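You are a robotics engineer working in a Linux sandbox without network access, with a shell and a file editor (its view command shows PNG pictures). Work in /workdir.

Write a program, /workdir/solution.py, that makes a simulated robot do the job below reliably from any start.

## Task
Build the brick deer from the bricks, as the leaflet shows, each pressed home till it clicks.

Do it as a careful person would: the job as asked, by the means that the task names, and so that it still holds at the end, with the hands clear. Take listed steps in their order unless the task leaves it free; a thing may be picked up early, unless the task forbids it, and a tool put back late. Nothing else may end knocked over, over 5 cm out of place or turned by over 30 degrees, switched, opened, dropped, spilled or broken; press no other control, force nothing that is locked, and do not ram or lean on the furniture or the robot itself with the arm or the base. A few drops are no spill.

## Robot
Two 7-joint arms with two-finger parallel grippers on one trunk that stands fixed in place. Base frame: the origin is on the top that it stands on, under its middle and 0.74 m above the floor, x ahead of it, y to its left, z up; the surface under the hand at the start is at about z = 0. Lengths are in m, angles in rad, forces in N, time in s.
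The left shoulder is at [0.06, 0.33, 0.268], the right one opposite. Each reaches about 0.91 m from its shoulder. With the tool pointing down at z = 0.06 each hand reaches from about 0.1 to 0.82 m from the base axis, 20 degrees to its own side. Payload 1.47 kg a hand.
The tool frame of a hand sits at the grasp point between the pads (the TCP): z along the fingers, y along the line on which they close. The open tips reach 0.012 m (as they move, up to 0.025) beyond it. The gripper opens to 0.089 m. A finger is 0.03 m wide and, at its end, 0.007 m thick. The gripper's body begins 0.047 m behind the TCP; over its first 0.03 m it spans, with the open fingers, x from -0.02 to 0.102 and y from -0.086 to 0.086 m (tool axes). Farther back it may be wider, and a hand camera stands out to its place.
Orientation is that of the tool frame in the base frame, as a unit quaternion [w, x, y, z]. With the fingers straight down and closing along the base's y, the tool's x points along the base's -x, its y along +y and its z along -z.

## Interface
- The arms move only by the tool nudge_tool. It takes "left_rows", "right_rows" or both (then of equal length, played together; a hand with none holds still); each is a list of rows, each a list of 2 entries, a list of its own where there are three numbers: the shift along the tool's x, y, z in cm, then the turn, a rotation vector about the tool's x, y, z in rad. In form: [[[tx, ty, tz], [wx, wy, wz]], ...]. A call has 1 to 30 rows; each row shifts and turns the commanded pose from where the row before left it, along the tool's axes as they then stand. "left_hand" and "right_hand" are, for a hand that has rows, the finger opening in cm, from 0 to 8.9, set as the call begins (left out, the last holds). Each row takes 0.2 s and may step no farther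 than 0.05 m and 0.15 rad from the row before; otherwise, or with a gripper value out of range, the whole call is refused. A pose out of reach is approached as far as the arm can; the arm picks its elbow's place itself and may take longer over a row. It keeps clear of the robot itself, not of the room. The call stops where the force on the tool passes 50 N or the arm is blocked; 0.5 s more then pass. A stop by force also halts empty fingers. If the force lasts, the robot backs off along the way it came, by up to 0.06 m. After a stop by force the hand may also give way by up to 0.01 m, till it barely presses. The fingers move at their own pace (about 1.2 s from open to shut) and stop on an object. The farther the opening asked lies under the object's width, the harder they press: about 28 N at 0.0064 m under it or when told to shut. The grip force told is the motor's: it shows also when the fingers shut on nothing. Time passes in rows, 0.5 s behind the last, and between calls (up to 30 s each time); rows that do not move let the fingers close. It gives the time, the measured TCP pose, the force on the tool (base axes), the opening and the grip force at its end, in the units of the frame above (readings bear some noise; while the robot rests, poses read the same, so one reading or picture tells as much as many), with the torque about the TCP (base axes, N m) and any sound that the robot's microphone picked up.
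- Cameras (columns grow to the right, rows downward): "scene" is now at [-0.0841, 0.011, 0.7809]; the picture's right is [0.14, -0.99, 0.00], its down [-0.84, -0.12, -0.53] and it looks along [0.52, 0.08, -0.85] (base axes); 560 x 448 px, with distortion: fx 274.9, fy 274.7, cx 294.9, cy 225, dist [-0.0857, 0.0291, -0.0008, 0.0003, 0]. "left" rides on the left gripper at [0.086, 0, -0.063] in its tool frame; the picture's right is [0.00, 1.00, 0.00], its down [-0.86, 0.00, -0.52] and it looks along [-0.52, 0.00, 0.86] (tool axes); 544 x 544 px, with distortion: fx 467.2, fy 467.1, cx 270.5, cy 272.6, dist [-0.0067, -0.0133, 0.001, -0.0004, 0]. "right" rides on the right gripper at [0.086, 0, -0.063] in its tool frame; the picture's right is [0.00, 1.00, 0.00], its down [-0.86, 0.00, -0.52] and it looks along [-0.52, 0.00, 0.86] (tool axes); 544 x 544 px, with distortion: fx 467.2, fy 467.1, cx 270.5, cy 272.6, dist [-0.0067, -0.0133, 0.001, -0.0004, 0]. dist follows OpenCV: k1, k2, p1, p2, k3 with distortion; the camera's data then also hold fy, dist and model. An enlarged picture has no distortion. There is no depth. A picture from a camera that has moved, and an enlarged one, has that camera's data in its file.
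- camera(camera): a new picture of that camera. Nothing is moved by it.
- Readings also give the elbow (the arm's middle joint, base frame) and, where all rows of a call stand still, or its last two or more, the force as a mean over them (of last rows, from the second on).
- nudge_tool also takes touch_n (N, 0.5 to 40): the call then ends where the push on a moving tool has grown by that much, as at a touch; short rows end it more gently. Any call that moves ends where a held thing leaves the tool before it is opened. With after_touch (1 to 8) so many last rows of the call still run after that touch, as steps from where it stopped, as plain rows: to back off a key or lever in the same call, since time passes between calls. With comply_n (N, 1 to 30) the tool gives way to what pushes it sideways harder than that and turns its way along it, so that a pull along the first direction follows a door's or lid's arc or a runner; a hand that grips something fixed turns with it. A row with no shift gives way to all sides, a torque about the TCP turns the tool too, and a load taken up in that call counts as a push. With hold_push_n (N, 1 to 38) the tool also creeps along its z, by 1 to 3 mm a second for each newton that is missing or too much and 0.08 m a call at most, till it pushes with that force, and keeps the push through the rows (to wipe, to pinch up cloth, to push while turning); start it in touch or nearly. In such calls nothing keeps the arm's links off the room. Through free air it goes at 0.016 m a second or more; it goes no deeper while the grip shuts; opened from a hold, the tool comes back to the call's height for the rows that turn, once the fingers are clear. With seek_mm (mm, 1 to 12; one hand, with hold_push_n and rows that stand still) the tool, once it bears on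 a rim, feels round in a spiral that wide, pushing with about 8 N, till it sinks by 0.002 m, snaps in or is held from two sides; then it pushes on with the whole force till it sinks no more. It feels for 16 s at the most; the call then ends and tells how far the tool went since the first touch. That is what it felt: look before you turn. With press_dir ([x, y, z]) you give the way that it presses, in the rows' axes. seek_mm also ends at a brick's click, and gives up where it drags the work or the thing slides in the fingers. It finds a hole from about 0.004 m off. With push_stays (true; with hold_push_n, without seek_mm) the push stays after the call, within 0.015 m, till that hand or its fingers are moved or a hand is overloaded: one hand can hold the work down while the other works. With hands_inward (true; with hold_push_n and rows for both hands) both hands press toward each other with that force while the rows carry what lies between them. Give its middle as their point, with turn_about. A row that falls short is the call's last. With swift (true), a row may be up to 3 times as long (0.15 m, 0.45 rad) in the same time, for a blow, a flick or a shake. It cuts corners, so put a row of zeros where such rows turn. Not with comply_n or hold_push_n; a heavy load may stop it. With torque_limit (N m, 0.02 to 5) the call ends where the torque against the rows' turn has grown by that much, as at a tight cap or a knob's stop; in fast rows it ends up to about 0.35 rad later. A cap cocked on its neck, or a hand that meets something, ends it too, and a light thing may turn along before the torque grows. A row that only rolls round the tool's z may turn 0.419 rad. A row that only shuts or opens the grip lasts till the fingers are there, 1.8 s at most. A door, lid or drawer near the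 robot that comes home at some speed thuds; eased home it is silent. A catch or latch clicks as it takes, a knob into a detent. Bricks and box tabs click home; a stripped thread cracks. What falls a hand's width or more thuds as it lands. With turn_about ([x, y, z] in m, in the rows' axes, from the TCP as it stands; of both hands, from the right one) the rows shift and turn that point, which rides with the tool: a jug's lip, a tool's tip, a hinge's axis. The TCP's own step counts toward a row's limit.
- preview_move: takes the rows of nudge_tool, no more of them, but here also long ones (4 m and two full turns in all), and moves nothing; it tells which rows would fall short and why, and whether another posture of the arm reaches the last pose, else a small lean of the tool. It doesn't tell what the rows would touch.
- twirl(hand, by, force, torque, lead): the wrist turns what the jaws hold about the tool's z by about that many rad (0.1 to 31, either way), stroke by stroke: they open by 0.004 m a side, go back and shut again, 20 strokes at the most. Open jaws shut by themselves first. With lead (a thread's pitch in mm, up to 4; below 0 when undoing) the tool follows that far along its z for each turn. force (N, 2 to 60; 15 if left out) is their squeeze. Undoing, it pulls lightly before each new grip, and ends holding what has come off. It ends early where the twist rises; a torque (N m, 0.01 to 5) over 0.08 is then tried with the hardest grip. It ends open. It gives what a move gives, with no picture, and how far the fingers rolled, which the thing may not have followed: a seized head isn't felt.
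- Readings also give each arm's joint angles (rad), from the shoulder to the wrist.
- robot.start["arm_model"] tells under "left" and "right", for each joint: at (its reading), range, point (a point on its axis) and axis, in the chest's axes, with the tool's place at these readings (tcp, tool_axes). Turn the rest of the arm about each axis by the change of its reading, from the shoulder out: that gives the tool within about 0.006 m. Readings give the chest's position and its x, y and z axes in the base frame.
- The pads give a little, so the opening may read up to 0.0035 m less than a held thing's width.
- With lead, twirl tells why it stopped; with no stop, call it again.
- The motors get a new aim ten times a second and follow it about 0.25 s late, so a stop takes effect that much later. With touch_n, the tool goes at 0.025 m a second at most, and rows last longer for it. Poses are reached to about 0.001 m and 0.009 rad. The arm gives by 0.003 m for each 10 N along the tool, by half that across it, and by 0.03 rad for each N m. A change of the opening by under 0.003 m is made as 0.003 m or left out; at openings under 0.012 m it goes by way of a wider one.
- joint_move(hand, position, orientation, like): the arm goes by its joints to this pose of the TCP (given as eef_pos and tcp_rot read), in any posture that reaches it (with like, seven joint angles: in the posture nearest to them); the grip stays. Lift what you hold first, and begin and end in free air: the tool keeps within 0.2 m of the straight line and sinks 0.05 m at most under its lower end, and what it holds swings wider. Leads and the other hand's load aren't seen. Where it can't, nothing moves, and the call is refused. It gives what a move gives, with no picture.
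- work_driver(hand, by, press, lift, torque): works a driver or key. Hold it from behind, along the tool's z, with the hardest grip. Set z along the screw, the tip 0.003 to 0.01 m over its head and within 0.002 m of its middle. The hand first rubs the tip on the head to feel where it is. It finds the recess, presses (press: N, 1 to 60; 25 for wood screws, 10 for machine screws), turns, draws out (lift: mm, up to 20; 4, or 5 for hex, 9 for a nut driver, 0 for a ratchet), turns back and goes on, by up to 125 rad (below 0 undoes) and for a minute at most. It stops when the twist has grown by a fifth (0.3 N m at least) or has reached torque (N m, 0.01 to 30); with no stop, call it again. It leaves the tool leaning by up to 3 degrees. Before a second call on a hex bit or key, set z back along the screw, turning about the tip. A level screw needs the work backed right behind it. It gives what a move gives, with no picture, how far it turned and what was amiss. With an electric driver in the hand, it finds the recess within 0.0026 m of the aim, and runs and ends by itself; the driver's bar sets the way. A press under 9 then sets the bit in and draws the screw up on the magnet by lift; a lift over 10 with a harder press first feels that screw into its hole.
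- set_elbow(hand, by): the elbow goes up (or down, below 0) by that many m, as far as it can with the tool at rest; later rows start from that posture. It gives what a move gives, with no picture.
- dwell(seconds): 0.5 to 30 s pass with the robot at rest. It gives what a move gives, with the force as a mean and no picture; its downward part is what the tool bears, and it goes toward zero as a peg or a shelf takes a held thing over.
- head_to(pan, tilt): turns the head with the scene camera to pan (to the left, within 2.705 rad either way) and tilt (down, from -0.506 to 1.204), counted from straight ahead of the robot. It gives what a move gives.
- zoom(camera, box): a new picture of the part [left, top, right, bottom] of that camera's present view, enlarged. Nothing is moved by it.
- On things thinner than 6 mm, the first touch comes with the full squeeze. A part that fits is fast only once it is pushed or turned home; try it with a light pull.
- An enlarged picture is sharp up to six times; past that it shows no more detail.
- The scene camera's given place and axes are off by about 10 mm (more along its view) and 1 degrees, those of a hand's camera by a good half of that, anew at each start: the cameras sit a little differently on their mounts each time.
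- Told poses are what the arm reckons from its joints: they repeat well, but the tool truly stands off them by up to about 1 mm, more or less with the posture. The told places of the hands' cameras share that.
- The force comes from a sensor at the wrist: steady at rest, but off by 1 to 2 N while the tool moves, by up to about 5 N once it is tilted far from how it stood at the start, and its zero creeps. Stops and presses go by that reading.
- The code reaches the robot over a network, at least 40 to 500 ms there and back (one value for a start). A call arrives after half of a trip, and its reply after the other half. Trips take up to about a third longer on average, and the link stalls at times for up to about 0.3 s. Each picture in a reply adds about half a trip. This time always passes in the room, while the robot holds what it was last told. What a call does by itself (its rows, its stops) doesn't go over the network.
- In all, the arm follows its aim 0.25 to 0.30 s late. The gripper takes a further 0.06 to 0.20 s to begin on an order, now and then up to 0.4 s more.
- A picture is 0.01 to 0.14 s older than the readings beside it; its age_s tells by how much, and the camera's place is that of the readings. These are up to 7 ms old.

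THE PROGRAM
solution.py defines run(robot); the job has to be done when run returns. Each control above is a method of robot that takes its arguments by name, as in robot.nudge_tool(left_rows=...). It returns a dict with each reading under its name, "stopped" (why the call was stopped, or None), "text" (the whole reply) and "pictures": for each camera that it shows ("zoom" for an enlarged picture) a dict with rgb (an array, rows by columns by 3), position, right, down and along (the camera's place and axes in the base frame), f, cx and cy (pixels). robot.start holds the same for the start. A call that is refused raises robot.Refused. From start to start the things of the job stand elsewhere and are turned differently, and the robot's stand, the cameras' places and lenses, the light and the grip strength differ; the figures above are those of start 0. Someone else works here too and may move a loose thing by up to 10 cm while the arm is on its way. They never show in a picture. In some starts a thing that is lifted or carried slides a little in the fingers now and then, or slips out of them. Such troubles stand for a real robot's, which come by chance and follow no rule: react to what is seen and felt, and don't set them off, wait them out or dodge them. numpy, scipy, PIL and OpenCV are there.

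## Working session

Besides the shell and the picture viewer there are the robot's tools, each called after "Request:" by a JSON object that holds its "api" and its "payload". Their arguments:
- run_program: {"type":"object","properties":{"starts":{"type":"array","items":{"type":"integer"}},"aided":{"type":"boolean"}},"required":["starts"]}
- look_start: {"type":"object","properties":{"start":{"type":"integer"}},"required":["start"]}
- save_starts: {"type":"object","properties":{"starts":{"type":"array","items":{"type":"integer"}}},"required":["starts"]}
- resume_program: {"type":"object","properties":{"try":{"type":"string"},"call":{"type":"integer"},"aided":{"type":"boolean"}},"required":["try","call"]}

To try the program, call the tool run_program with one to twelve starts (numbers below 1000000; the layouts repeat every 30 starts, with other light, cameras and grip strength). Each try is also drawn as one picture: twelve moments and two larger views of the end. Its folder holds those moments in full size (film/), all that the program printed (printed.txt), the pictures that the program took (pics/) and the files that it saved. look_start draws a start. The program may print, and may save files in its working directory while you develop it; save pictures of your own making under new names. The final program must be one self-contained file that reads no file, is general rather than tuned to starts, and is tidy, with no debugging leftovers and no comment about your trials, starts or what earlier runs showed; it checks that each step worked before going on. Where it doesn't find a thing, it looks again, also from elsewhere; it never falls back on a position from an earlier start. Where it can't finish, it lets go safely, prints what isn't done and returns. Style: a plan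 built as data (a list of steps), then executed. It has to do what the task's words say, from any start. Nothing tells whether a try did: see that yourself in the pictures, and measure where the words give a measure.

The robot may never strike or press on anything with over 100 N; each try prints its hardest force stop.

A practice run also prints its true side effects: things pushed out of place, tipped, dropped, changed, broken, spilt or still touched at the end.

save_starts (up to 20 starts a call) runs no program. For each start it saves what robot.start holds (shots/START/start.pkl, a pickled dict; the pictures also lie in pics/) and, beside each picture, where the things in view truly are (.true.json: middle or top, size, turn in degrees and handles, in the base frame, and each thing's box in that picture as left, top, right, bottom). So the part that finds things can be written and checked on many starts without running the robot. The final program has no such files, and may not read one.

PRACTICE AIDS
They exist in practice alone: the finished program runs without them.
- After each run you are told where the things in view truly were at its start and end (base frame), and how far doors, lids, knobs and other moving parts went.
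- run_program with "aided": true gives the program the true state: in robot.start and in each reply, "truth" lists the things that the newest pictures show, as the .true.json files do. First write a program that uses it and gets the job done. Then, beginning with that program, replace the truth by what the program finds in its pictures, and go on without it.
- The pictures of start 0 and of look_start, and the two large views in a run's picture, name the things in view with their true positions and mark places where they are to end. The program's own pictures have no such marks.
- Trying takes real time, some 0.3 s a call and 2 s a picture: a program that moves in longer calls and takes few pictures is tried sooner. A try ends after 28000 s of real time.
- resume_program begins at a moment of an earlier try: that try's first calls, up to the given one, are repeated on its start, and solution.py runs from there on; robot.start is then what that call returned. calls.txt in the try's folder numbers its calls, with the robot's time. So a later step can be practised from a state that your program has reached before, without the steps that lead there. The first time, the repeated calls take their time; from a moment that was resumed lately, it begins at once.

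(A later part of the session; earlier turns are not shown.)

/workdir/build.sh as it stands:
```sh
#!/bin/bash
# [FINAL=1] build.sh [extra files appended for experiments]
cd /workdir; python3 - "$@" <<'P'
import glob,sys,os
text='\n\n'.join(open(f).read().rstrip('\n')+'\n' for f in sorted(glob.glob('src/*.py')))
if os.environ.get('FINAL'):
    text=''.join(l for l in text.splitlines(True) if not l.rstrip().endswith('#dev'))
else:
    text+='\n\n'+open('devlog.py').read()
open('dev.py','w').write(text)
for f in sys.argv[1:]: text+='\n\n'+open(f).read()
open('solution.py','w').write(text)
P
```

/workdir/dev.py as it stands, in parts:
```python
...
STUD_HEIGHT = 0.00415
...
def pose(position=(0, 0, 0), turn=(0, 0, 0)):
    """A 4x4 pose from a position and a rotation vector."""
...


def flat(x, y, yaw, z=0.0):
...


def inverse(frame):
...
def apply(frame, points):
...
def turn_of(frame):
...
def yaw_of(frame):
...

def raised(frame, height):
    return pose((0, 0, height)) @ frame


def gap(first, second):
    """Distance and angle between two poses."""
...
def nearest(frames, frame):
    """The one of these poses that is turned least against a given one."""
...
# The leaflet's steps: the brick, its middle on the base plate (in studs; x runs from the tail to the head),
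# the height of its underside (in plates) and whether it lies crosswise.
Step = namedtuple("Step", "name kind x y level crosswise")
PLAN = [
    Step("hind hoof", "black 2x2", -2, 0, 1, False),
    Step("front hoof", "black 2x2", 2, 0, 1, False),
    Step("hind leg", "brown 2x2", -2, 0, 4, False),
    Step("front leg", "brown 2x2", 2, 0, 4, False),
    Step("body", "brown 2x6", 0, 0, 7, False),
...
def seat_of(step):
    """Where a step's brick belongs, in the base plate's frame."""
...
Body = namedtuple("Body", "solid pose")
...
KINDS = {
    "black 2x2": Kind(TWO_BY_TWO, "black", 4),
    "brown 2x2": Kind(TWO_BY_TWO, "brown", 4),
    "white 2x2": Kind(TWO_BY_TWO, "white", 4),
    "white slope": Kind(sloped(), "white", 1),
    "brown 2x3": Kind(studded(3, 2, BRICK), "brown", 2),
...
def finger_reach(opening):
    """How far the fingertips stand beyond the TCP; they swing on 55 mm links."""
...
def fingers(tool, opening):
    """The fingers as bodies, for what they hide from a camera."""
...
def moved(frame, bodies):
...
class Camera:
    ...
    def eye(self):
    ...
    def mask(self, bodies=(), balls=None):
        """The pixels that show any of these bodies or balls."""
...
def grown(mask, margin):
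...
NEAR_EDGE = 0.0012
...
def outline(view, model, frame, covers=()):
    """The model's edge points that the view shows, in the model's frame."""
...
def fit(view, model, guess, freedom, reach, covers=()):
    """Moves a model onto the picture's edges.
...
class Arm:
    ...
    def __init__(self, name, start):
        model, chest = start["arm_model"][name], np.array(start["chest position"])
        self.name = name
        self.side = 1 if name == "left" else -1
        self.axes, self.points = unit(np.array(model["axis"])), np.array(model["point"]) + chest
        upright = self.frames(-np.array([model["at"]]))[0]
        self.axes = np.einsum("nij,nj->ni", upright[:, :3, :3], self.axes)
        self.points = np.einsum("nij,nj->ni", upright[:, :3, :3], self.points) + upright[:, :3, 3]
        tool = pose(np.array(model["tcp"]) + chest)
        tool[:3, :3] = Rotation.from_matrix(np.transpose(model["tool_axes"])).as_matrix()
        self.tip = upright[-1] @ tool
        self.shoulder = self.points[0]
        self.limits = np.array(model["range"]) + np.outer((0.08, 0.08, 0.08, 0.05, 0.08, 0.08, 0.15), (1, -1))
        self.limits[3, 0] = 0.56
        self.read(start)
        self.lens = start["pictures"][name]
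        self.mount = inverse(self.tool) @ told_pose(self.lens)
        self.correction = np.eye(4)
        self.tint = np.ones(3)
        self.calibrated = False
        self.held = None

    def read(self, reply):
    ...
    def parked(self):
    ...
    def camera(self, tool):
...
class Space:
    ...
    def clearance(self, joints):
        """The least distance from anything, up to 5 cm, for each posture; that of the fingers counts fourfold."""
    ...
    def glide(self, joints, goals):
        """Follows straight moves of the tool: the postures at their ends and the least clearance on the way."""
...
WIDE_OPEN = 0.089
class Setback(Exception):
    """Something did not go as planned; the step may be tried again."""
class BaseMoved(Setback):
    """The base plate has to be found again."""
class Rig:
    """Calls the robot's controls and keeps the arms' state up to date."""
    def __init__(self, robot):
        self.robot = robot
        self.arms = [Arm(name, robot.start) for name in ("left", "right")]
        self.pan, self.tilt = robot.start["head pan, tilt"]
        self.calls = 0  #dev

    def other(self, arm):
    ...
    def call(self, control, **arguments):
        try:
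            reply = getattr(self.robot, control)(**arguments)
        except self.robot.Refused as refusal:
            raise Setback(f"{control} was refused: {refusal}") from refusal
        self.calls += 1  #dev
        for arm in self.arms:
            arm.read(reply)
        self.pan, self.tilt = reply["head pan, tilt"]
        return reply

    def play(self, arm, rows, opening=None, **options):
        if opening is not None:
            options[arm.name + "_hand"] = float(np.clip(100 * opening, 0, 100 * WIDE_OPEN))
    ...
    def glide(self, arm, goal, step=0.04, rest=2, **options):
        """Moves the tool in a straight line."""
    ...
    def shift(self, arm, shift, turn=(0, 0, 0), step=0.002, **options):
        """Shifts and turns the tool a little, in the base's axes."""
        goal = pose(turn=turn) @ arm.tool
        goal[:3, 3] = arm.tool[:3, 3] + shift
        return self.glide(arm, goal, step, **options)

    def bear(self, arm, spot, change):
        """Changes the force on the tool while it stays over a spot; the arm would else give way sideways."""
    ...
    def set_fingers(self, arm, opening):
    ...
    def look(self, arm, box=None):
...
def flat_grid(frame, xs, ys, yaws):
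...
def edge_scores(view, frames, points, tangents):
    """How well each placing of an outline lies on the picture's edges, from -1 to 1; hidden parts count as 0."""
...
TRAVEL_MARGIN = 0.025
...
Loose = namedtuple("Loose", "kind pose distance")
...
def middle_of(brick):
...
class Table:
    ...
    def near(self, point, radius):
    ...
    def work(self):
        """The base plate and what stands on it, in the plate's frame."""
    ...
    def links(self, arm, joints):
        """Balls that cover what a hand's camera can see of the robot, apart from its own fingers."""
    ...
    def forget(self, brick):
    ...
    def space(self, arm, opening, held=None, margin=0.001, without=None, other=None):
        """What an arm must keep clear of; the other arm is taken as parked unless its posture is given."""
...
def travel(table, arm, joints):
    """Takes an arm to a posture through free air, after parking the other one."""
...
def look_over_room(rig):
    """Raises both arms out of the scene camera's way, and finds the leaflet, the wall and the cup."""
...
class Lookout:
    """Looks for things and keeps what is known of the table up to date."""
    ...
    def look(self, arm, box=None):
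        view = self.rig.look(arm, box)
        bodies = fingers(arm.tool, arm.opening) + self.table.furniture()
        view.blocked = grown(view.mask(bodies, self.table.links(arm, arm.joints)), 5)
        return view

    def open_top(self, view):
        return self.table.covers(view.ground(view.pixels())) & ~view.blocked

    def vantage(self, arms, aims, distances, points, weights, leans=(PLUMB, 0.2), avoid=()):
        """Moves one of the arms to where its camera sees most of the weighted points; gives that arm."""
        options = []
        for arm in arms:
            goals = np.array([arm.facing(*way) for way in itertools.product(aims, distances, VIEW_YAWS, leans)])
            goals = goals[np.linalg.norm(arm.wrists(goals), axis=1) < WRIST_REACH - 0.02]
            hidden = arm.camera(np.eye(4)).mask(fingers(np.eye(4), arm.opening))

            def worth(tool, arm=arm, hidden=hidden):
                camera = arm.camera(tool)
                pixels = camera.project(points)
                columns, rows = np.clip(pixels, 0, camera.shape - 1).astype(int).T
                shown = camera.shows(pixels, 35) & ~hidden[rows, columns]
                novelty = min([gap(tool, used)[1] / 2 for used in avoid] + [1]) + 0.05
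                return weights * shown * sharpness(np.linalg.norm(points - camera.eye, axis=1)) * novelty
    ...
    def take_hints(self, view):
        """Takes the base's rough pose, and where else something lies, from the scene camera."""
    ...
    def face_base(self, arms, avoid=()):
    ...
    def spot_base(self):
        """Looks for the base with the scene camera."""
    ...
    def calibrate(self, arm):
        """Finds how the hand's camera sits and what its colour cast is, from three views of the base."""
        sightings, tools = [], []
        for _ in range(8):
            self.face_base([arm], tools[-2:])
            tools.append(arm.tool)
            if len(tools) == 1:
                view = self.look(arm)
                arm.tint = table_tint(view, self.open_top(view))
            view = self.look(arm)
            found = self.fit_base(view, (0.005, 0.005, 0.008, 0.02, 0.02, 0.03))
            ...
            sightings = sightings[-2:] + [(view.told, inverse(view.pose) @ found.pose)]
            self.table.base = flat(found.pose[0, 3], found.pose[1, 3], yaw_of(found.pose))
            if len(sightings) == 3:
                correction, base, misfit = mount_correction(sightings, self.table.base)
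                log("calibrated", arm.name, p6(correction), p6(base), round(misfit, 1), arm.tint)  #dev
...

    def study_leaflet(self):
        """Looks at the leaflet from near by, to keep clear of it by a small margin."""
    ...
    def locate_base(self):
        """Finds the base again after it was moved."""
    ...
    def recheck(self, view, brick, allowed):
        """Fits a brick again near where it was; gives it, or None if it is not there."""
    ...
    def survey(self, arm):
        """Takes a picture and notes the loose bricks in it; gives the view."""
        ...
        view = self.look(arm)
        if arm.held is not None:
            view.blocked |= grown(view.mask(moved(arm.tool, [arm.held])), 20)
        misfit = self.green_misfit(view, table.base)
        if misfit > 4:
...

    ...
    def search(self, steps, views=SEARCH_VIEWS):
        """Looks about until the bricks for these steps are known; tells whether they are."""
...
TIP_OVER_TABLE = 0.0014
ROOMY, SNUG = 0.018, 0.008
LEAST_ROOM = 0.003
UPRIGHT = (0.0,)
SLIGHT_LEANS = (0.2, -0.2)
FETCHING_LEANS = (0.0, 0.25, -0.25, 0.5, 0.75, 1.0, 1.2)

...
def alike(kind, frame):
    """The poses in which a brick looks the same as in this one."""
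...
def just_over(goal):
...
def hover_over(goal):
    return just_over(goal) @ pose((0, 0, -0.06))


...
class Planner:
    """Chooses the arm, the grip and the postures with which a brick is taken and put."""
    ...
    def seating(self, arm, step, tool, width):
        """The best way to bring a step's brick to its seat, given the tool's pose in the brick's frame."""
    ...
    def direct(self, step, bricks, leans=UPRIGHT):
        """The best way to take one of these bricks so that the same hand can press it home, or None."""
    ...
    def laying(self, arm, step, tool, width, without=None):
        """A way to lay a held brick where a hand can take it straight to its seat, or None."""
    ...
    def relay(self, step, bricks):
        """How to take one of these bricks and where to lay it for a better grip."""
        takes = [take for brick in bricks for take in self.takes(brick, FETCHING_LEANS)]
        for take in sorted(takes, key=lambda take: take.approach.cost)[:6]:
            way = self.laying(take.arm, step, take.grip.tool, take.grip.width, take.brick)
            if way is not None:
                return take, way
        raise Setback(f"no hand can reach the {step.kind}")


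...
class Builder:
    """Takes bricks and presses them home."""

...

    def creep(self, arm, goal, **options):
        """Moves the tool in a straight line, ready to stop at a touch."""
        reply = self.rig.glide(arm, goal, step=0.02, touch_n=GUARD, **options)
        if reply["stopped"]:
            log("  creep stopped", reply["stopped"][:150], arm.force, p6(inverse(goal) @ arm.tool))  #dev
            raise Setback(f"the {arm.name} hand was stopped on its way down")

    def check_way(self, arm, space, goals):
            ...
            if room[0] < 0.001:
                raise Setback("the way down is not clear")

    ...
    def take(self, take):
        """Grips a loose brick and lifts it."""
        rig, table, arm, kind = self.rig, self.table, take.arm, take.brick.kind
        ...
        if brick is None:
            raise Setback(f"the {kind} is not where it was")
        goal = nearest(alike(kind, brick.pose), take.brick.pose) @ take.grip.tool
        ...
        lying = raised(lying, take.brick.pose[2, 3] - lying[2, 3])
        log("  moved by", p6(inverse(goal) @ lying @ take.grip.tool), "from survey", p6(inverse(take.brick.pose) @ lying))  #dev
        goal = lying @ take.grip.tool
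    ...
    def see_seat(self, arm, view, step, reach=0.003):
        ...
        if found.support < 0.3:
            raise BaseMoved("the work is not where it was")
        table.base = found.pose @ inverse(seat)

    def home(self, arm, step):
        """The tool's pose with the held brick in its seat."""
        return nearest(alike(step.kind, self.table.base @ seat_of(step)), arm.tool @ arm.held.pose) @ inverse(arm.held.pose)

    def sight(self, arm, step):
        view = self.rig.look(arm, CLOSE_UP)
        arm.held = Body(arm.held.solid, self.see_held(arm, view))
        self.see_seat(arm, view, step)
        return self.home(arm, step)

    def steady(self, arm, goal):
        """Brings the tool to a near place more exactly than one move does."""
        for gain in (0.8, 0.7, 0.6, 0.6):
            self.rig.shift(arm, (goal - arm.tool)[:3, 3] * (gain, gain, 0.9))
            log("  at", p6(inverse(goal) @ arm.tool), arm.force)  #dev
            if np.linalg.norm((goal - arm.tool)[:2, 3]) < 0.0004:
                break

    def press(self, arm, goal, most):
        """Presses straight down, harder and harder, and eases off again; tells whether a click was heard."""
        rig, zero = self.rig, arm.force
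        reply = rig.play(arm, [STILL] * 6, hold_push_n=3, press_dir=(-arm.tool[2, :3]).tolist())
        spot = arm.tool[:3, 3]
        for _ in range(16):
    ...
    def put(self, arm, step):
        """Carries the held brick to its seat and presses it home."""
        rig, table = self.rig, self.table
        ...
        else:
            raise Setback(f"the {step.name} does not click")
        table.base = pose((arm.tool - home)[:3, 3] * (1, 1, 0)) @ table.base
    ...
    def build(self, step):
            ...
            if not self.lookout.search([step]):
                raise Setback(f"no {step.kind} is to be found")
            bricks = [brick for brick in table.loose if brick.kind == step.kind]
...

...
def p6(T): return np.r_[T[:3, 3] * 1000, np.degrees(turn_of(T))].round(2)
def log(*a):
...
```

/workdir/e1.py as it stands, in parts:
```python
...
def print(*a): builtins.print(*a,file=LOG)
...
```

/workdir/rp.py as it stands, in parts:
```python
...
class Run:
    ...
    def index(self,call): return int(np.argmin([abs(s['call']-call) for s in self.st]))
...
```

```bash
cd /workdir && python3 - <<'E'
import re
def sub(f,a,b,n=1):
    s=open(f).read(); assert s.count(a)>=1,(f,a); open(f,'w').write(s.replace(a,b) if n==0 else s.replace(a,b,n))
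sub('src/40_arms.py',"        self.calibrated = False\n        self.held = None\n","        self.ordered = np.zeros(6)\n        self.held = None\n")
sub('src/45_rig.py','''        goal[:3, 3] = arm.tool[:3, 3] + shift
        return''','''        goal[:3, 3] = arm.tool[:3, 3] + shift
        arm.ordered = arm.ordered + np.r_[shift, turn]
        return''')
sub('src/70_moves.py',"SLIGHT_LEANS = (0.2, -0.2)\n","")
sub('src/70_moves.py','''        """How to take one of these bricks and where to lay it for a better grip."""''','''        """A way to take one of these bricks so that it can be laid down for a better grip."""''')
sub('src/70_moves.py','''            way = self.laying(take.arm, step, take.grip.tool, take.grip.width, take.brick)
            if way is not None:
                return take, way
''','''            if self.laying(take.arm, step, take.grip.tool, take.grip.width, take.brick) is not None:
                return take
''')
sub('src/65_lookout.py','''        view.blocked = grown(view.mask(bodies, self.table.links(arm, arm.joints)), 5)
        return view
''','''        view.blocked = grown(view.mask(bodies, self.table.links(arm, arm.joints)), 5)
        if arm.held is not None:
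            view.blocked |= grown(view.mask(moved(arm.tool, [arm.held])), 20)
        return view
''')
sub('src/65_lookout.py','''        if arm.held is not None:
            view.blocked |= grown(view.mask(moved(arm.tool, [arm.held])), 20)
        misfit =''','''        misfit =''')
sub('src/65_lookout.py',"hidden = arm.camera(np.eye(4)).mask(fingers(np.eye(4), arm.opening))","hidden = arm.camera(np.eye(4)).mask(fingers(np.eye(4), arm.opening) + [arm.held] * bool(arm.held))")
sub('src/10_base.py','''def raised(frame, height):''','''def levelled(frame):
    return flat(frame[0, 3], frame[1, 3], yaw_of(frame))


def raised(frame, height):''')
sub('src/65_lookout.py',"flat(found.pose[0, 3], found.pose[1, 3], yaw_of(found.pose))","levelled(found.pose)",0)
E
cat > src/80_builder.py <<'E'
# ---------------------------------------------------------------- seeing a held brick and its seat

CLOSE_UP = (100, 120, 440, 460)
LEVEL = (0.002, 0.002, 0.002, 1e-5, 1e-5, 0.03)
TILTED = (0.002, 0.001, 0.003, 0.003, 0.06, 0.02)


def slid_poses(view, arm, covers):
    """The likeliest poses for a held brick that may have slid and turned between the fingers."""
    best = []
    for depth, tilt in itertools.product(np.arange(-0.009, 0.01, 0.003), np.arange(-0.32, 0.33, 0.08)):
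        middle = arm.tool @ pose((0, 0, depth), (0, tilt, 0))
        lines = outline(view, [arm.held], middle, covers)
        if len(lines.points) > 24:
            frames = flat_grid(middle, np.linspace(-0.012, 0.012, 49), np.linspace(-0.0015, 0.0015, 5), [0])
            scores = edge_scores(view, frames, lines.points[::2], lines.tangents[::2])
            best.append((scores.max(), frames[scores.argmax()]))
    return [frame for _, frame in sorted(best, key=lambda pair: -pair[0])[:5]]


def see_held(view, arm, thorough):
    """The held brick as the view shows it, in the tool's frame; a tilt too slight to be sure of is left out."""
    covers = fingers(arm.tool, arm.opening)
    found = fit(view, [arm.held], arm.tool, TILTED, 0.002, covers)
    if thorough or found.support < 0.42:
        others = [fit(view, [arm.held], frame, TILTED, NEAR_EDGE, covers) for frame in slid_poses(view, arm, covers)]
        found = max([found] + others, key=merit)
    change = inverse(arm.tool) @ found.pose
    log("  held", p6(change), round(found.support, 2))  #dev
    if found.support < 0.3:
        raise Setback("the brick is not to be made out in the hand")
    corners = apply(arm.held.pose, arm.held.solid.corners)
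    if abs(turn_of(change)[1]) * np.ptp(corners[:, 0]) < 0.001:
        shift = apply(change, corners.mean(0)) - corners.mean(0)
        change = inverse(arm.tool) @ fit(view, [arm.held], arm.tool @ pose(shift), LEVEL, NEAR_EDGE, covers).pose
    return Body(arm.held.solid, change @ arm.held.pose)


def see_work(view, arm, table, step, reach):
    """Fits the bricks about a step's seat, and corrects the base's pose by them; gives the fit."""
    seat = seat_of(step)
    upper = [body for body in moved(inverse(seat), table.work()) if body.pose[2, 3] + body.solid.high[2] > -0.022]
    covers = fingers(arm.tool, arm.opening) + (moved(arm.tool, [arm.held]) if arm.held else [])
    found = fit(view, upper, table.base @ seat, LEVEL, reach, covers)
    log("  seat", p6(inverse(table.base @ seat) @ found.pose)[[0, 1, 2, 5]], round(found.support, 2))  #dev
    if found.support < 0.35:
        raise BaseMoved("the work is not where it was")
    table.base = found.pose @ inverse(seat)
    return found


# ---------------------------------------------------------------- building

GUARD = 5
SIGHTING_HEIGHT = 0.009
LAST_HEIGHT = 0.0056
DITHER = [(0, 0, 0), (0, 0, 0), (0.0008, 0, 0), (-0.0008, 0, 0), (0, 0.0008, 0), (0, -0.0008, 0)]
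GRIP_LIMIT, FINGERTIP_LIMIT = 24, 42
TRIES = 12
Pressed = namedtuple("Pressed", "clicked sank")


class Builder:
    """Takes bricks and presses them home."""

    def __init__(self, rig, table, lookout):
        self.rig, self.table, self.lookout = rig, table, lookout
        self.planner = Planner(rig, table)
        self.base_lost = False
        self.good_grip = False

    def holder(self):
        return next((arm for arm in self.rig.arms if arm.held is not None), None)

    def creep(self, arm, goal):
        """Moves the tool in a straight line, ready to stop at a touch."""
        reply = self.rig.glide(arm, goal, step=0.02, touch_n=GUARD)
        if reply["stopped"]:
            log("  creep stopped", reply["stopped"][:150], arm.force, p6(inverse(goal) @ arm.tool))  #dev
            raise Setback(f"the {arm.name} hand was stopped on its way down")

    def rise(self, arm, goal):
        if not self.rig.glide(arm, just_over(goal), step=0.012, rest=0)["stopped"]:
            self.rig.glide(arm, hover_over(goal), rest=0)

    def check_way(self, arm, space, goals):
        joints = arm.joints[None]
        for goal in goals:
            joints, room = space.glide(joints, goal[None])
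            if room[0] < 0.001:
                raise Setback("the way down is not clear")

    def holds(self, arm):
        return abs(arm.opening - np.ptp(apply(arm.held.pose, arm.held.solid.corners)[:, 1])) < 0.0035

    def check_hold(self, arm):
        if not self.holds(arm):
            raise Setback(f"the brick is not in the {arm.name} hand")

    def carry(self, arm, joints):
        """Carries the held brick to a posture and sees how it sits in the hand; gives a view from there."""
        travel(self.table, arm, joints)
        self.check_hold(arm)
        arm.held = see_held(self.rig.look(arm, CLOSE_UP), arm, True)
        return self.lookout.survey(arm)

    def take(self, take):
        """Grips a loose brick and lifts it."""
        rig, table, arm, kind = self.rig, self.table, take.arm, take.brick.kind
        log(" take", kind, arm.name, p6(take.brick.pose), take.grip.lean, round(take.grip.width, 3), round(take.approach.cost, 2))  #dev
        rig.set_fingers(arm, take.opening)
        travel(table, arm, take.approach.joints)
        self.lookout.survey(arm)
        brick = next((brick for brick in table.loose
                      if brick.kind == kind and np.linalg.norm(middle_of(brick) - middle_of(take.brick)) < 0.012), None)
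        if brick is None:
            raise Setback(f"the {kind} is not where it was")
        goal = nearest(alike(kind, brick.pose), take.brick.pose) @ take.grip.tool
        self.check_way(arm, table.space(arm, take.opening, without=brick), [just_over(goal), goal])
        self.creep(arm, just_over(goal))
        view = self.lookout.look(arm, CLOSE_UP)
        seen = self.lookout.recheck(view, brick, ~view.blocked)
        table.forget(brick)
        table.interest[table.near(middle_of(brick), 0.13)] += 0.1
        table.interest[table.near(middle_of(brick), 0.13 if seen is None else 0.03)] += 0.5
        if seen is None:
            raise Setback(f"the {kind} is not where it was")
        lying = nearest(alike(kind, seen.pose), take.brick.pose)
        lying = raised(lying, take.brick.pose[2, 3] - lying[2, 3])
        log("  moved by", p6(inverse(goal) @ lying @ take.grip.tool)[[0, 1, 5]], "from survey", p6(inverse(take.brick.pose) @ lying)[[0, 1, 5]])  #dev
        goal = lying @ take.grip.tool
        if gap(arm.tool, just_over(goal))[0] > 0.002:
            self.creep(arm, just_over(goal))
        self.creep(arm, goal)
        rig.set_fingers(arm, 0.0)
        off = inverse(goal) @ arm.tool
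        actual = take.grip.tool @ pose(off[:3, 3] * (1, 0, 1), turn_of(off) * (0, 1, 0))
        log("  gripped", arm.opening, p6(off), arm.force)  #dev
        arm.held, self.good_grip = Body(KINDS[kind].solid, inverse(actual)), take.grip.lean == 0
        self.check_hold(arm)
        self.rise(arm, goal)
        self.check_hold(arm)
        table.interest[table.near(middle_of(brick), 0.03)] *= 0.1

    def home(self, arm, step):
        """The tool's pose with the held brick in its seat."""
        seat = nearest(alike(step.kind, self.table.base @ seat_of(step)), arm.tool @ arm.held.pose)
        return seat @ inverse(arm.held.pose)

    def line_up(self, arm, step):
        """Brings the held brick to a little over its studs, by sight; gives the tool's pose for its seat."""
        home = self.home(arm, step)
        for _ in range(4):
            self.creep(arm, raised(home, SIGHTING_HEIGHT))
            self.check_hold(arm)
            view = self.rig.look(arm, CLOSE_UP)
            arm.held = see_held(view, arm, False)
            see_work(view, arm, self.table, step, 0.004)
            before, home = home, self.home(arm, step)
            if gap(before, home)[0] < 0.002 and gap(before, home)[1] < 0.02:
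                return home
        raise Setback(f"the {step.name} does not keep still over its seat")

    def steady(self, arm, goal):
        """Brings the held brick to a near place more exactly than one move does; the tool keeps its tilt."""
        for count, gain in enumerate((0.8, 0.7, 0.6, 0.6)):
            shift = ((goal - arm.tool) @ arm.held.pose)[:3, 3]
            turn = turn_of(goal @ inverse(arm.tool)) * (0, 0, 1)
            log("  at", (1000 * shift).round(2), np.degrees(turn[2]).round(2))  #dev
            if count and np.linalg.norm(shift[:2]) + abs(turn[2]) * arm.held.solid.size[0] / 2 < 0.00055:
                break
            self.rig.shift(arm, shift * (gain, gain, 0.9), turn * gain)

    def press(self, arm, zero, travel_limit, force_limit, yields):
        """Comes down to a touch, presses harder and harder, and eases off again.

        With yields, it stops early where the brick does not sink as one does that sits right on its studs.
        """
        rig, start, ordered = self.rig, arm.tool, arm.ordered
        for _ in range(7):
            if (arm.force - zero)[2] > 1.5:
                break
            rig.shift(arm, (start - arm.tool)[:3, 3] * (0.5, 0.5, 0) - (0, 0, 0.0012))
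        touch, clicked, sank = arm.tool, False, not yields
        for _ in range(24):
            load, depth = arm.force - zero, (touch - arm.tool)[2, 3]
            sank |= depth > 0.00015 and load[2] < 16
            log("   press", load, p6(inverse(start) @ arm.tool), "click" * clicked)  #dev
            if clicked or load[2] > (force_limit - 1 if sank else 12) or depth > travel_limit:
                break
            reply = rig.bear(arm, touch[:3, 3], (-load[0], -load[1], min(6, 2 + force_limit - load[2])))
            clicked = "click" in reply["text"]
            log("   HEARD", [line for line in reply["text"].split("\n") if "heard" in line or "stopped" in line]) if "heard" in reply["text"] or reply["stopped"] else 0  #dev
        lead = arm.ordered - ordered - np.r_[(arm.tool - start)[:3, 3], 0, 0, 0]
        rig.shift(arm, -lead[:3], -lead[3:])
        log("   ease", arm.force - zero, p6(inverse(start) @ arm.tool), (1000 * lead[:3]).round(1))  #dev
        self.table.base = pose((arm.tool - touch)[:3, 3] * (1, 1, 0)) @ self.table.base
        return Pressed(clicked, sank)

    def press_from_above(self, arm):
        """Lets go of a brick that takes more force than the grip can give, and presses on it with shut fingers.

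        Tells whether it clicked; if not, the hand holds it again.
        """
        rig, grip, width = self.rig, arm.tool, arm.opening
        brick = grip @ arm.held.pose
        top = apply(brick, (0, 0, arm.held.solid.high[2] + STUD_HEIGHT))
        over = pose(top - apply(grip, (0, 0, finger_reach(0) + 0.004))) @ grip
        rig.set_fingers(arm, width + SNUG)
        rig.glide(arm, raised(grip, over[2, 3] - grip[2, 3] + 0.002), step=0.01)
        rig.set_fingers(arm, 0.0)
        rig.glide(arm, over)
        if self.press(arm, arm.force, 0.006, FINGERTIP_LIMIT, False).clicked:
            return True
        drift = pose((arm.tool - over)[:3, 3] * (1, 1, 0))
        rig.glide(arm, raised(arm.tool, 0.006))
        rig.set_fingers(arm, width + SNUG)
        self.creep(arm, drift @ grip)
        rig.set_fingers(arm, 0.0)
        return False

    def put(self, arm, step, way):
        """Carries the held brick to its seat and presses it home."""
        rig, table = self.rig, self.table
        see_work(self.carry(arm, way.joints), arm, table, step, 0.007)
        opening = arm.opening + SNUG
        self.check_way(arm, table.space(arm, opening), [raised(self.home(arm, step), SIGHTING_HEIGHT)])
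        for offset in DITHER:
            home = self.line_up(arm, step)
            zero = arm.force
            self.steady(arm, raised(home, LAST_HEIGHT) @ pose(offset))
            pressed = self.press(arm, zero, 0.0055, min(GRIP_LIMIT, 6 + 4.5 * step.studs), True)
            if pressed.clicked:  #dev
                keep = arm.held, table.base; view = rig.look(arm, CLOSE_UP); arm.held = see_held(view, arm, False); see_work(view, arm, table, step, 0.004)  #dev
                log("  BIAS", step.kind, p6(inverse(self.home(arm, step)) @ arm.tool)); arm.held, table.base = keep  #dev
            if pressed.clicked:
                rig.set_fingers(arm, opening)
            if pressed.clicked or (pressed.sank and self.press_from_above(arm)):
                arm.held = None
                table.built.append(Body(KINDS[step.kind].solid, seat_of(step)))
                return self.rise(arm, arm.tool)
            rig.shift(arm, (0, 0, 0.004))
        self.good_grip = False
        raise Setback(f"the {step.name} does not click")

    def confirm(self, arm, step):
        """Checks by sight that the last brick sits in its seat."""
        table = self.table
        for _ in range(3):
            found = see_work(self.lookout.survey(arm), arm, table, step, 0.005)
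            table.base = levelled(table.base)
            own = found.agrees[found.outline.owner == found.outline.owner.max()]
            log("  confirm", len(own), own.mean().round(2))  #dev
            if own.mean() > 0.3:
                return True
            arm = self.lookout.face_base(self.rig.arms, [arm.tool])
        table.built.pop()
        table.interest[table.near(table.base[:3, 3], 0.25)] += 0.5
        return False

    def lay_down(self, arm, step):
        """Sets the held brick down on the table, where it can be taken with a good grip."""
        rig, table = self.rig, self.table
        way = self.planner.laying(arm, step, inverse(arm.held.pose), arm.opening)
        if way is None:
            raise Setback(f"there is no place to lay the {step.kind}")
        place = way.goal @ arm.held.pose
        log(" lay", p6(place))  #dev
        self.carry(arm, way.joints)
        goal = place @ inverse(arm.held.pose)
        self.check_way(arm, table.space(arm, arm.opening + ROOMY, arm.held), [just_over(goal), raised(goal, 0.003)])
        self.creep(arm, raised(goal, 0.005))
        rig.glide(arm, raised(goal, -0.001), touch_n=2)
        self.check_hold(arm)
        rig.set_fingers(arm, arm.opening + ROOMY)
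        arm.held = None
        table.loose.append(Loose(step.kind, place, 0.25))
        self.rise(arm, goal)

    def recover(self):
        """Notes a lost brick, lifts the hands out of tight places, and finds the base again if it was lost."""
        rig, table = self.rig, self.table
        table.base = levelled(table.base)
        for arm in rig.arms:
            if arm.held is not None and not self.holds(arm):
                log("  LOST at", p6(arm.tool), arm.opening)  #dev
                table.interest[table.near(arm.tool[:3, 3], 0.15)] += 1
                arm.held = None
                rig.set_fingers(arm, arm.opening + ROOMY)
            if table.space(arm, arm.opening, arm.held, TRAVEL_MARGIN).clearance(arm.joints[None])[0] < 0:
                self.rise(arm, arm.tool)
        if self.base_lost:
            self.lookout.locate_base()
            self.base_lost = False

    def advance(self, step):
        """Has one go at a step; a brick that is not gripped right for its seat is laid down to be taken anew."""
        planner = self.planner
        if self.holder() is None:
            if not self.lookout.search([step]):
                raise Setback(f"no {step.kind} is to be found")
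            bricks = [brick for brick in self.table.loose if brick.kind == step.kind]
            self.take(planner.direct(step, bricks) or planner.relay(step, bricks))
        arm = self.holder()
        way = planner.seating(arm, step, inverse(arm.held.pose), arm.opening) if self.good_grip else None
        if way is None:
            self.lay_down(arm, step)
        else:
            self.put(arm, step, way)

    def build(self, step):
        """Does a step of the plan, trying again after setbacks; tells whether it is done."""
        count = len(self.table.built)
        for _ in range(TRIES):
            log("STEP", step.name, "call", self.rig.calls)  #dev
            try:
                self.recover()
                if len(self.table.built) == count:
                    self.advance(step)
                if len(self.table.built) > count and self.confirm(min(self.rig.arms, key=lambda arm: arm.tool[2, 3]), step):
                    return True
            except Setback as setback:
                log("SETBACK", setback)  #dev
                self.base_lost |= isinstance(setback, BaseMoved)
                self.trouble = setback
        return False

    def leave(self, step):
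        """Lays down what is still held and takes the hands away."""
        self.base_lost = False
        self.recover()
        if self.holder() is not None:
            self.lay_down(self.holder(), step)
        for arm in self.rig.arms:
            travel(self.table, arm, arm.parked())


def prepare(rig):
    """Gets to know the room, the cameras and where the bricks lie."""
    table, view = look_over_room(rig)
    lookout = Lookout(rig, table)
    if not lookout.take_hints(view):
        lookout.spot_base()
    for arm in rig.arms:
        lookout.calibrate(arm)
    lookout.study_leaflet()
    lookout.search(PLAN)
    return Builder(rig, table, lookout)


def run(robot):
    undone = list(PLAN)
    try:
        builder = prepare(Rig(robot))
        while undone and builder.build(undone[0]):
            undone.pop(0)
        builder.leave(undone[0] if undone else None)
    except Setback as setback:
        print("Stopped:", setback)
    print("Not done: " + ", ".join(step.name for step in undone) if undone else "The deer is built.")
E
python3 - <<'E'
import re
s=open('/workdir/src/15_plan.py').read()
s=s.replace('''# the height of its underside (in plates) and whether it lies crosswise.
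Step = namedtuple("Step", "name kind x y level crosswise")''','''# the height of its underside (in plates), whether it lies crosswise, and how many studs it is pressed onto.
Step = namedtuple("Step", "name kind x y level crosswise studs")''')
out=[]
for l in s.split('\n'):
    if l.startswith('    Step('):
        n=8 if 'body' in l else 2 if 'antler' in l else 4
        l=l[:-2]+f', {n}),'
    out.append(l)
open('/workdir/src/15_plan.py','w').write('\n'.join(out))
E
./build.sh && python3 -m pyflakes dev.py 2>/dev/null | head; python3 -c "import dev"; sed -n 1,22p src/15_plan.py
```

```text
# ---------------------------------------------------------------- the plan

# The leaflet's steps: the brick, its middle on the base plate (in studs; x runs from the tail to the head),
# the height of its underside (in plates), whether it lies crosswise, and how many studs it is pressed onto.
Step = namedtuple("Step", "name kind x y level crosswise studs")
PLAN = [
    Step("hind hoof", "black 2x2", -2, 0, 1, False, 4),
    Step("front hoof", "black 2x2", 2, 0, 1, False, 4),
    Step("hind leg", "brown 2x2", -2, 0, 4, False, 4),
    Step("front leg", "brown 2x2", 2, 0, 4, False, 4),
    Step("body", "brown 2x6", 0, 0, 7, False, 8),
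    Step("tail", "white slope", -2, 0, 10, False, 4),
    Step("chest", "white 2x2", 2, 0, 10, False, 4),
    Step("neck", "brown 2x2", 2, 0, 13, False, 4),
    Step("head", "brown 2x3", 2.5, 0, 16, False, 4),
    Step("brow", "brown 2x4 plate", 2, 0, 19, True, 4),
    Step("right antler's stem", "beige 1x2", 2, -1.5, 20, False, 2),
    Step("left antler's stem", "beige 1x2", 2, 1.5, 20, False, 2),
    Step("right antler's top", "beige 1x4 plate", 2, -1.5, 23, False, 2),
    Step("left antler's top", "beige 1x4 plate", 2, 1.5, 23, False, 2),
]
```

```bash
cd /workdir && cat > ed.py <<'E'
def sub(f,a,b,n=1):
    f='/workdir/src/'+[x for x in __import__('os').listdir('/workdir/src') if x.startswith(f)][0]
    s=open(f).read(); assert s.count(a)>=1,(f,a); open(f,'w').write(s.replace(a,b) if n==0 else s.replace(a,b,n))
def between(f,a,b,new):
    f='/workdir/src/'+[x for x in __import__('os').listdir('/workdir/src') if x.startswith(f)][0]
    s=open(f).read(); i=s.index(a); j=s.index(b,i) if b else len(s); open(f,'w').write(s[:i]+new+s[j:])
E
python3 - <<'E'
from ed import *
sub('45',"        self.calls = 0  #dev\n","        self.clicks = 0\n        self.calls = 0  #dev\n")
sub('45','''        self.pan, self.tilt = reply["head pan, tilt"]
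        return reply''','''        self.pan, self.tilt = reply["head pan, tilt"]
        self.clicks += any(line.startswith("heard") and "click" in line for line in reply["text"].splitlines())
        log("   HEARD", self.calls, control, reply["stopped"], [line for line in reply["text"].split("\\n") if "heard" in line]) if "heard" in reply["text"] or reply["stopped"] else 0  #dev
        return reply''')
sub('80',"        self.good_grip = False\n\n    def holder","        self.good_grip = False\n        self.descent = None\n\n    def holder")
between('80',"    def creep(self","    def check_way",'''    def creep(self, arm, goal):
        """Moves the tool in a straight line, ready to stop at a touch."""
        self.descent = self.descent or (arm, arm.tool)
        if self.rig.glide(arm, goal, step=0.02, touch_n=GUARD)["stopped"]:
            log("  creep stopped", arm.force, p6(inverse(goal) @ arm.tool))  #dev
            raise Setback(f"the {arm.name} hand was stopped on its way down")

    def rise(self):
        """Takes the hand that has crept down among the bricks straight up, and back to where it came from."""
        (arm, hover), self.descent = self.descent, None
        height = (hover @ pose((0, 0, HOVER)) - arm.tool)[2, 3]
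        if height > 0.001:
            self.rig.glide(arm, raised(arm.tool, height), step=0.012, rest=0)
        self.rig.glide(arm, hover, rest=0)

''')
sub('70',"pose((0, 0, -0.06))","pose((0, 0, -HOVER))")
sub('70',"ROOMY, SNUG","HOVER = 0.06\nROOMY, SNUG")
sub('80',"        self.rise(arm, goal)\n","        self.rise()\n",0)
between('80',"    def line_up(self","    def steady",'''    def sight(self, arm, step):
        """Looks at the held brick and its seat together; gives the tool's pose with the brick in its seat."""
        self.check_hold(arm)
        view = self.rig.look(arm, CLOSE_UP)
        arm.held = see_held(view, arm, False)
        see_work(view, arm, self.table, step, 0.004)
        return self.home(arm, step)

    def line_up(self, arm, step):
        """Brings the held brick to a little over its studs; gives the tool's pose with the brick in its seat."""
        home = self.home(arm, step)
        for _ in range(4):
            self.creep(arm, raised(home, SIGHTING_HEIGHT))
            before, home = home, self.sight(arm, step)
            if gap(before, home)[0] < 0.002 and gap(before, home)[1] < 0.02:
                return home
        raise Setback("the brick does not keep still over its seat")

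''')
between('80',"    def press(self","    def confirm",'''    def press(self, arm, zero, limit, unsure=False):
        """Comes down to a touch, presses harder and harder till a click or the limit, and eases off again.

        A brick that sits right on its studs sinks a little under a light push. Tells whether it did;
        if it was unsure to sit right and does not sink, it is not pressed hard.
        """
        rig, start, ordered, clicks = self.rig, arm.tool, arm.ordered, self.rig.clicks
        for _ in range(7):
            if (arm.force - zero)[2] > 1.5:
                break
            rig.shift(arm, (start - arm.tool)[:3, 3] * (0.5, 0.5, 0) - (0, 0, 0.0012))
        touch, sank = arm.tool, not unsure
        for _ in range(24):
            load, depth = arm.force - zero, (touch - arm.tool)[2, 3]
            sank |= depth > 0.00015 and load[2] < 16
            log("   press", load, p6(inverse(start) @ arm.tool), "click" * (rig.clicks > clicks))  #dev
            if rig.clicks > clicks or load[2] > (limit - 1 if sank else 12) or depth > 0.0055:
                break
            rig.bear(arm, touch[:3, 3], (-load[0], -load[1], min(6, 2 + limit - load[2])))
        lead = arm.ordered - ordered - np.r_[(arm.tool - start)[:3, 3], 0, 0, 0]
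        rig.shift(arm, -lead[:3], -lead[3:])
        log("   ease", arm.force - zero, p6(inverse(start) @ arm.tool), (1000 * lead[:3]).round(1))  #dev
        self.table.base = pose((arm.tool - touch)[:3, 3] * (1, 1, 0)) @ self.table.base
        return sank

    def press_from_above(self, arm, limit):
        """Lets go of a brick that takes more force than the grip can give, and presses on it with shut fingers.

        If it does not click, the hand holds it again.
        """
        rig, grip, opening, clicks = self.rig, arm.tool, arm.opening + SNUG, self.rig.clicks
        top = apply(grip @ arm.held.pose, (0, 0, arm.held.solid.high[2] + STUD_HEIGHT))
        over = pose(top - apply(grip, (0, 0, finger_reach(0) + 0.004))) @ grip
        rig.set_fingers(arm, opening)
        rig.glide(arm, raised(grip, over[2, 3] - grip[2, 3] + 0.002), step=0.01)
        rig.set_fingers(arm, 0.0)
        rig.glide(arm, over)
        self.press(arm, arm.force, limit)
        drift = pose((arm.tool - over)[:3, 3] * (1, 1, 0))
        rig.shift(arm, (0, 0, 0.006))
        rig.set_fingers(arm, opening)
        if rig.clicks == clicks:
            self.creep(arm, drift @ grip)
            rig.set_fingers(arm, 0.0)

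    def seat(self, arm, step, offset):
        """Has one go at pressing the held brick home; tells whether it is."""
        rig = self.rig
        home = self.line_up(arm, step)
        zero, clicks = arm.force, rig.clicks
        self.steady(arm, raised(home, LAST_HEIGHT) @ pose(offset))
        sank = self.press(arm, zero, min(GRIP_LIMIT, 6 + 4.5 * step.studs), True)
        if rig.clicks > clicks:  #dev
            keep = arm.held, self.table.base; log("  BIAS", step.kind, p6(inverse(self.sight(arm, step)) @ arm.tool)); arm.held, self.table.base = keep  #dev
        if sank and rig.clicks == clicks:
            self.check_hold(arm)
            arm.held = see_held(rig.look(arm, CLOSE_UP), arm, True)
            self.press_from_above(arm, min(FINGERTIP_LIMIT, 8 + 7 * step.studs))
        return rig.clicks > clicks or (sank and (arm.tool - self.sight(arm, step))[2, 3] < 0.001)

    def put(self, arm, step, way):
        """Carries the held brick to its seat and presses it home."""
        rig, table = self.rig, self.table
        see_work(self.carry(arm, way.joints), arm, table, step, 0.007)
        opening = arm.opening + SNUG
        self.check_way(arm, table.space(arm, opening), [self.home(arm, step)])
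        for offset in DITHER:
            if self.seat(arm, step, offset):
                rig.set_fingers(arm, opening)
                arm.held = None
                table.built.append(Body(KINDS[step.kind].solid, seat_of(step)))
                return self.rise()
            rig.shift(arm, (0, 0, 0.004))
        self.good_grip = False
        raise Setback("the brick does not click")

''')
sub('80','Pressed = namedtuple("Pressed", "clicked sank")\n','')
sub('80','''    def confirm(self, arm, step):
        """Checks by sight that the last brick sits in its seat."""
        table = self.table
''','''    def confirm(self, step):
        """Checks by sight that the last brick sits in its seat."""
        table = self.table
        arm = min(self.rig.arms, key=lambda arm: gap(arm.tool, table.base)[0])
''')
sub('80',"self.confirm(min(self.rig.arms, key=lambda arm: arm.tool[2, 3]), step)","self.confirm(step)")
sub('80','''            if table.space(arm, arm.opening, arm.held, TRAVEL_MARGIN).clearance(arm.joints[None])[0] < 0:
                self.rise(arm, arm.tool)
''','''        if self.descent is not None:
            self.rise()
''')
sub('80',"                self.trouble = setback\n",'                print(f"{step.name}: {setback}")\n')
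sub('80','''                rig.set_fingers(arm, arm.opening + ROOMY)
        if self.descent''','''                rig.set_fingers(arm, min(arm.opening + SNUG, WIDE_OPEN))
        if self.descent''')
E
./build.sh && python3 -c "import dev"
```

```text
(no output)
```

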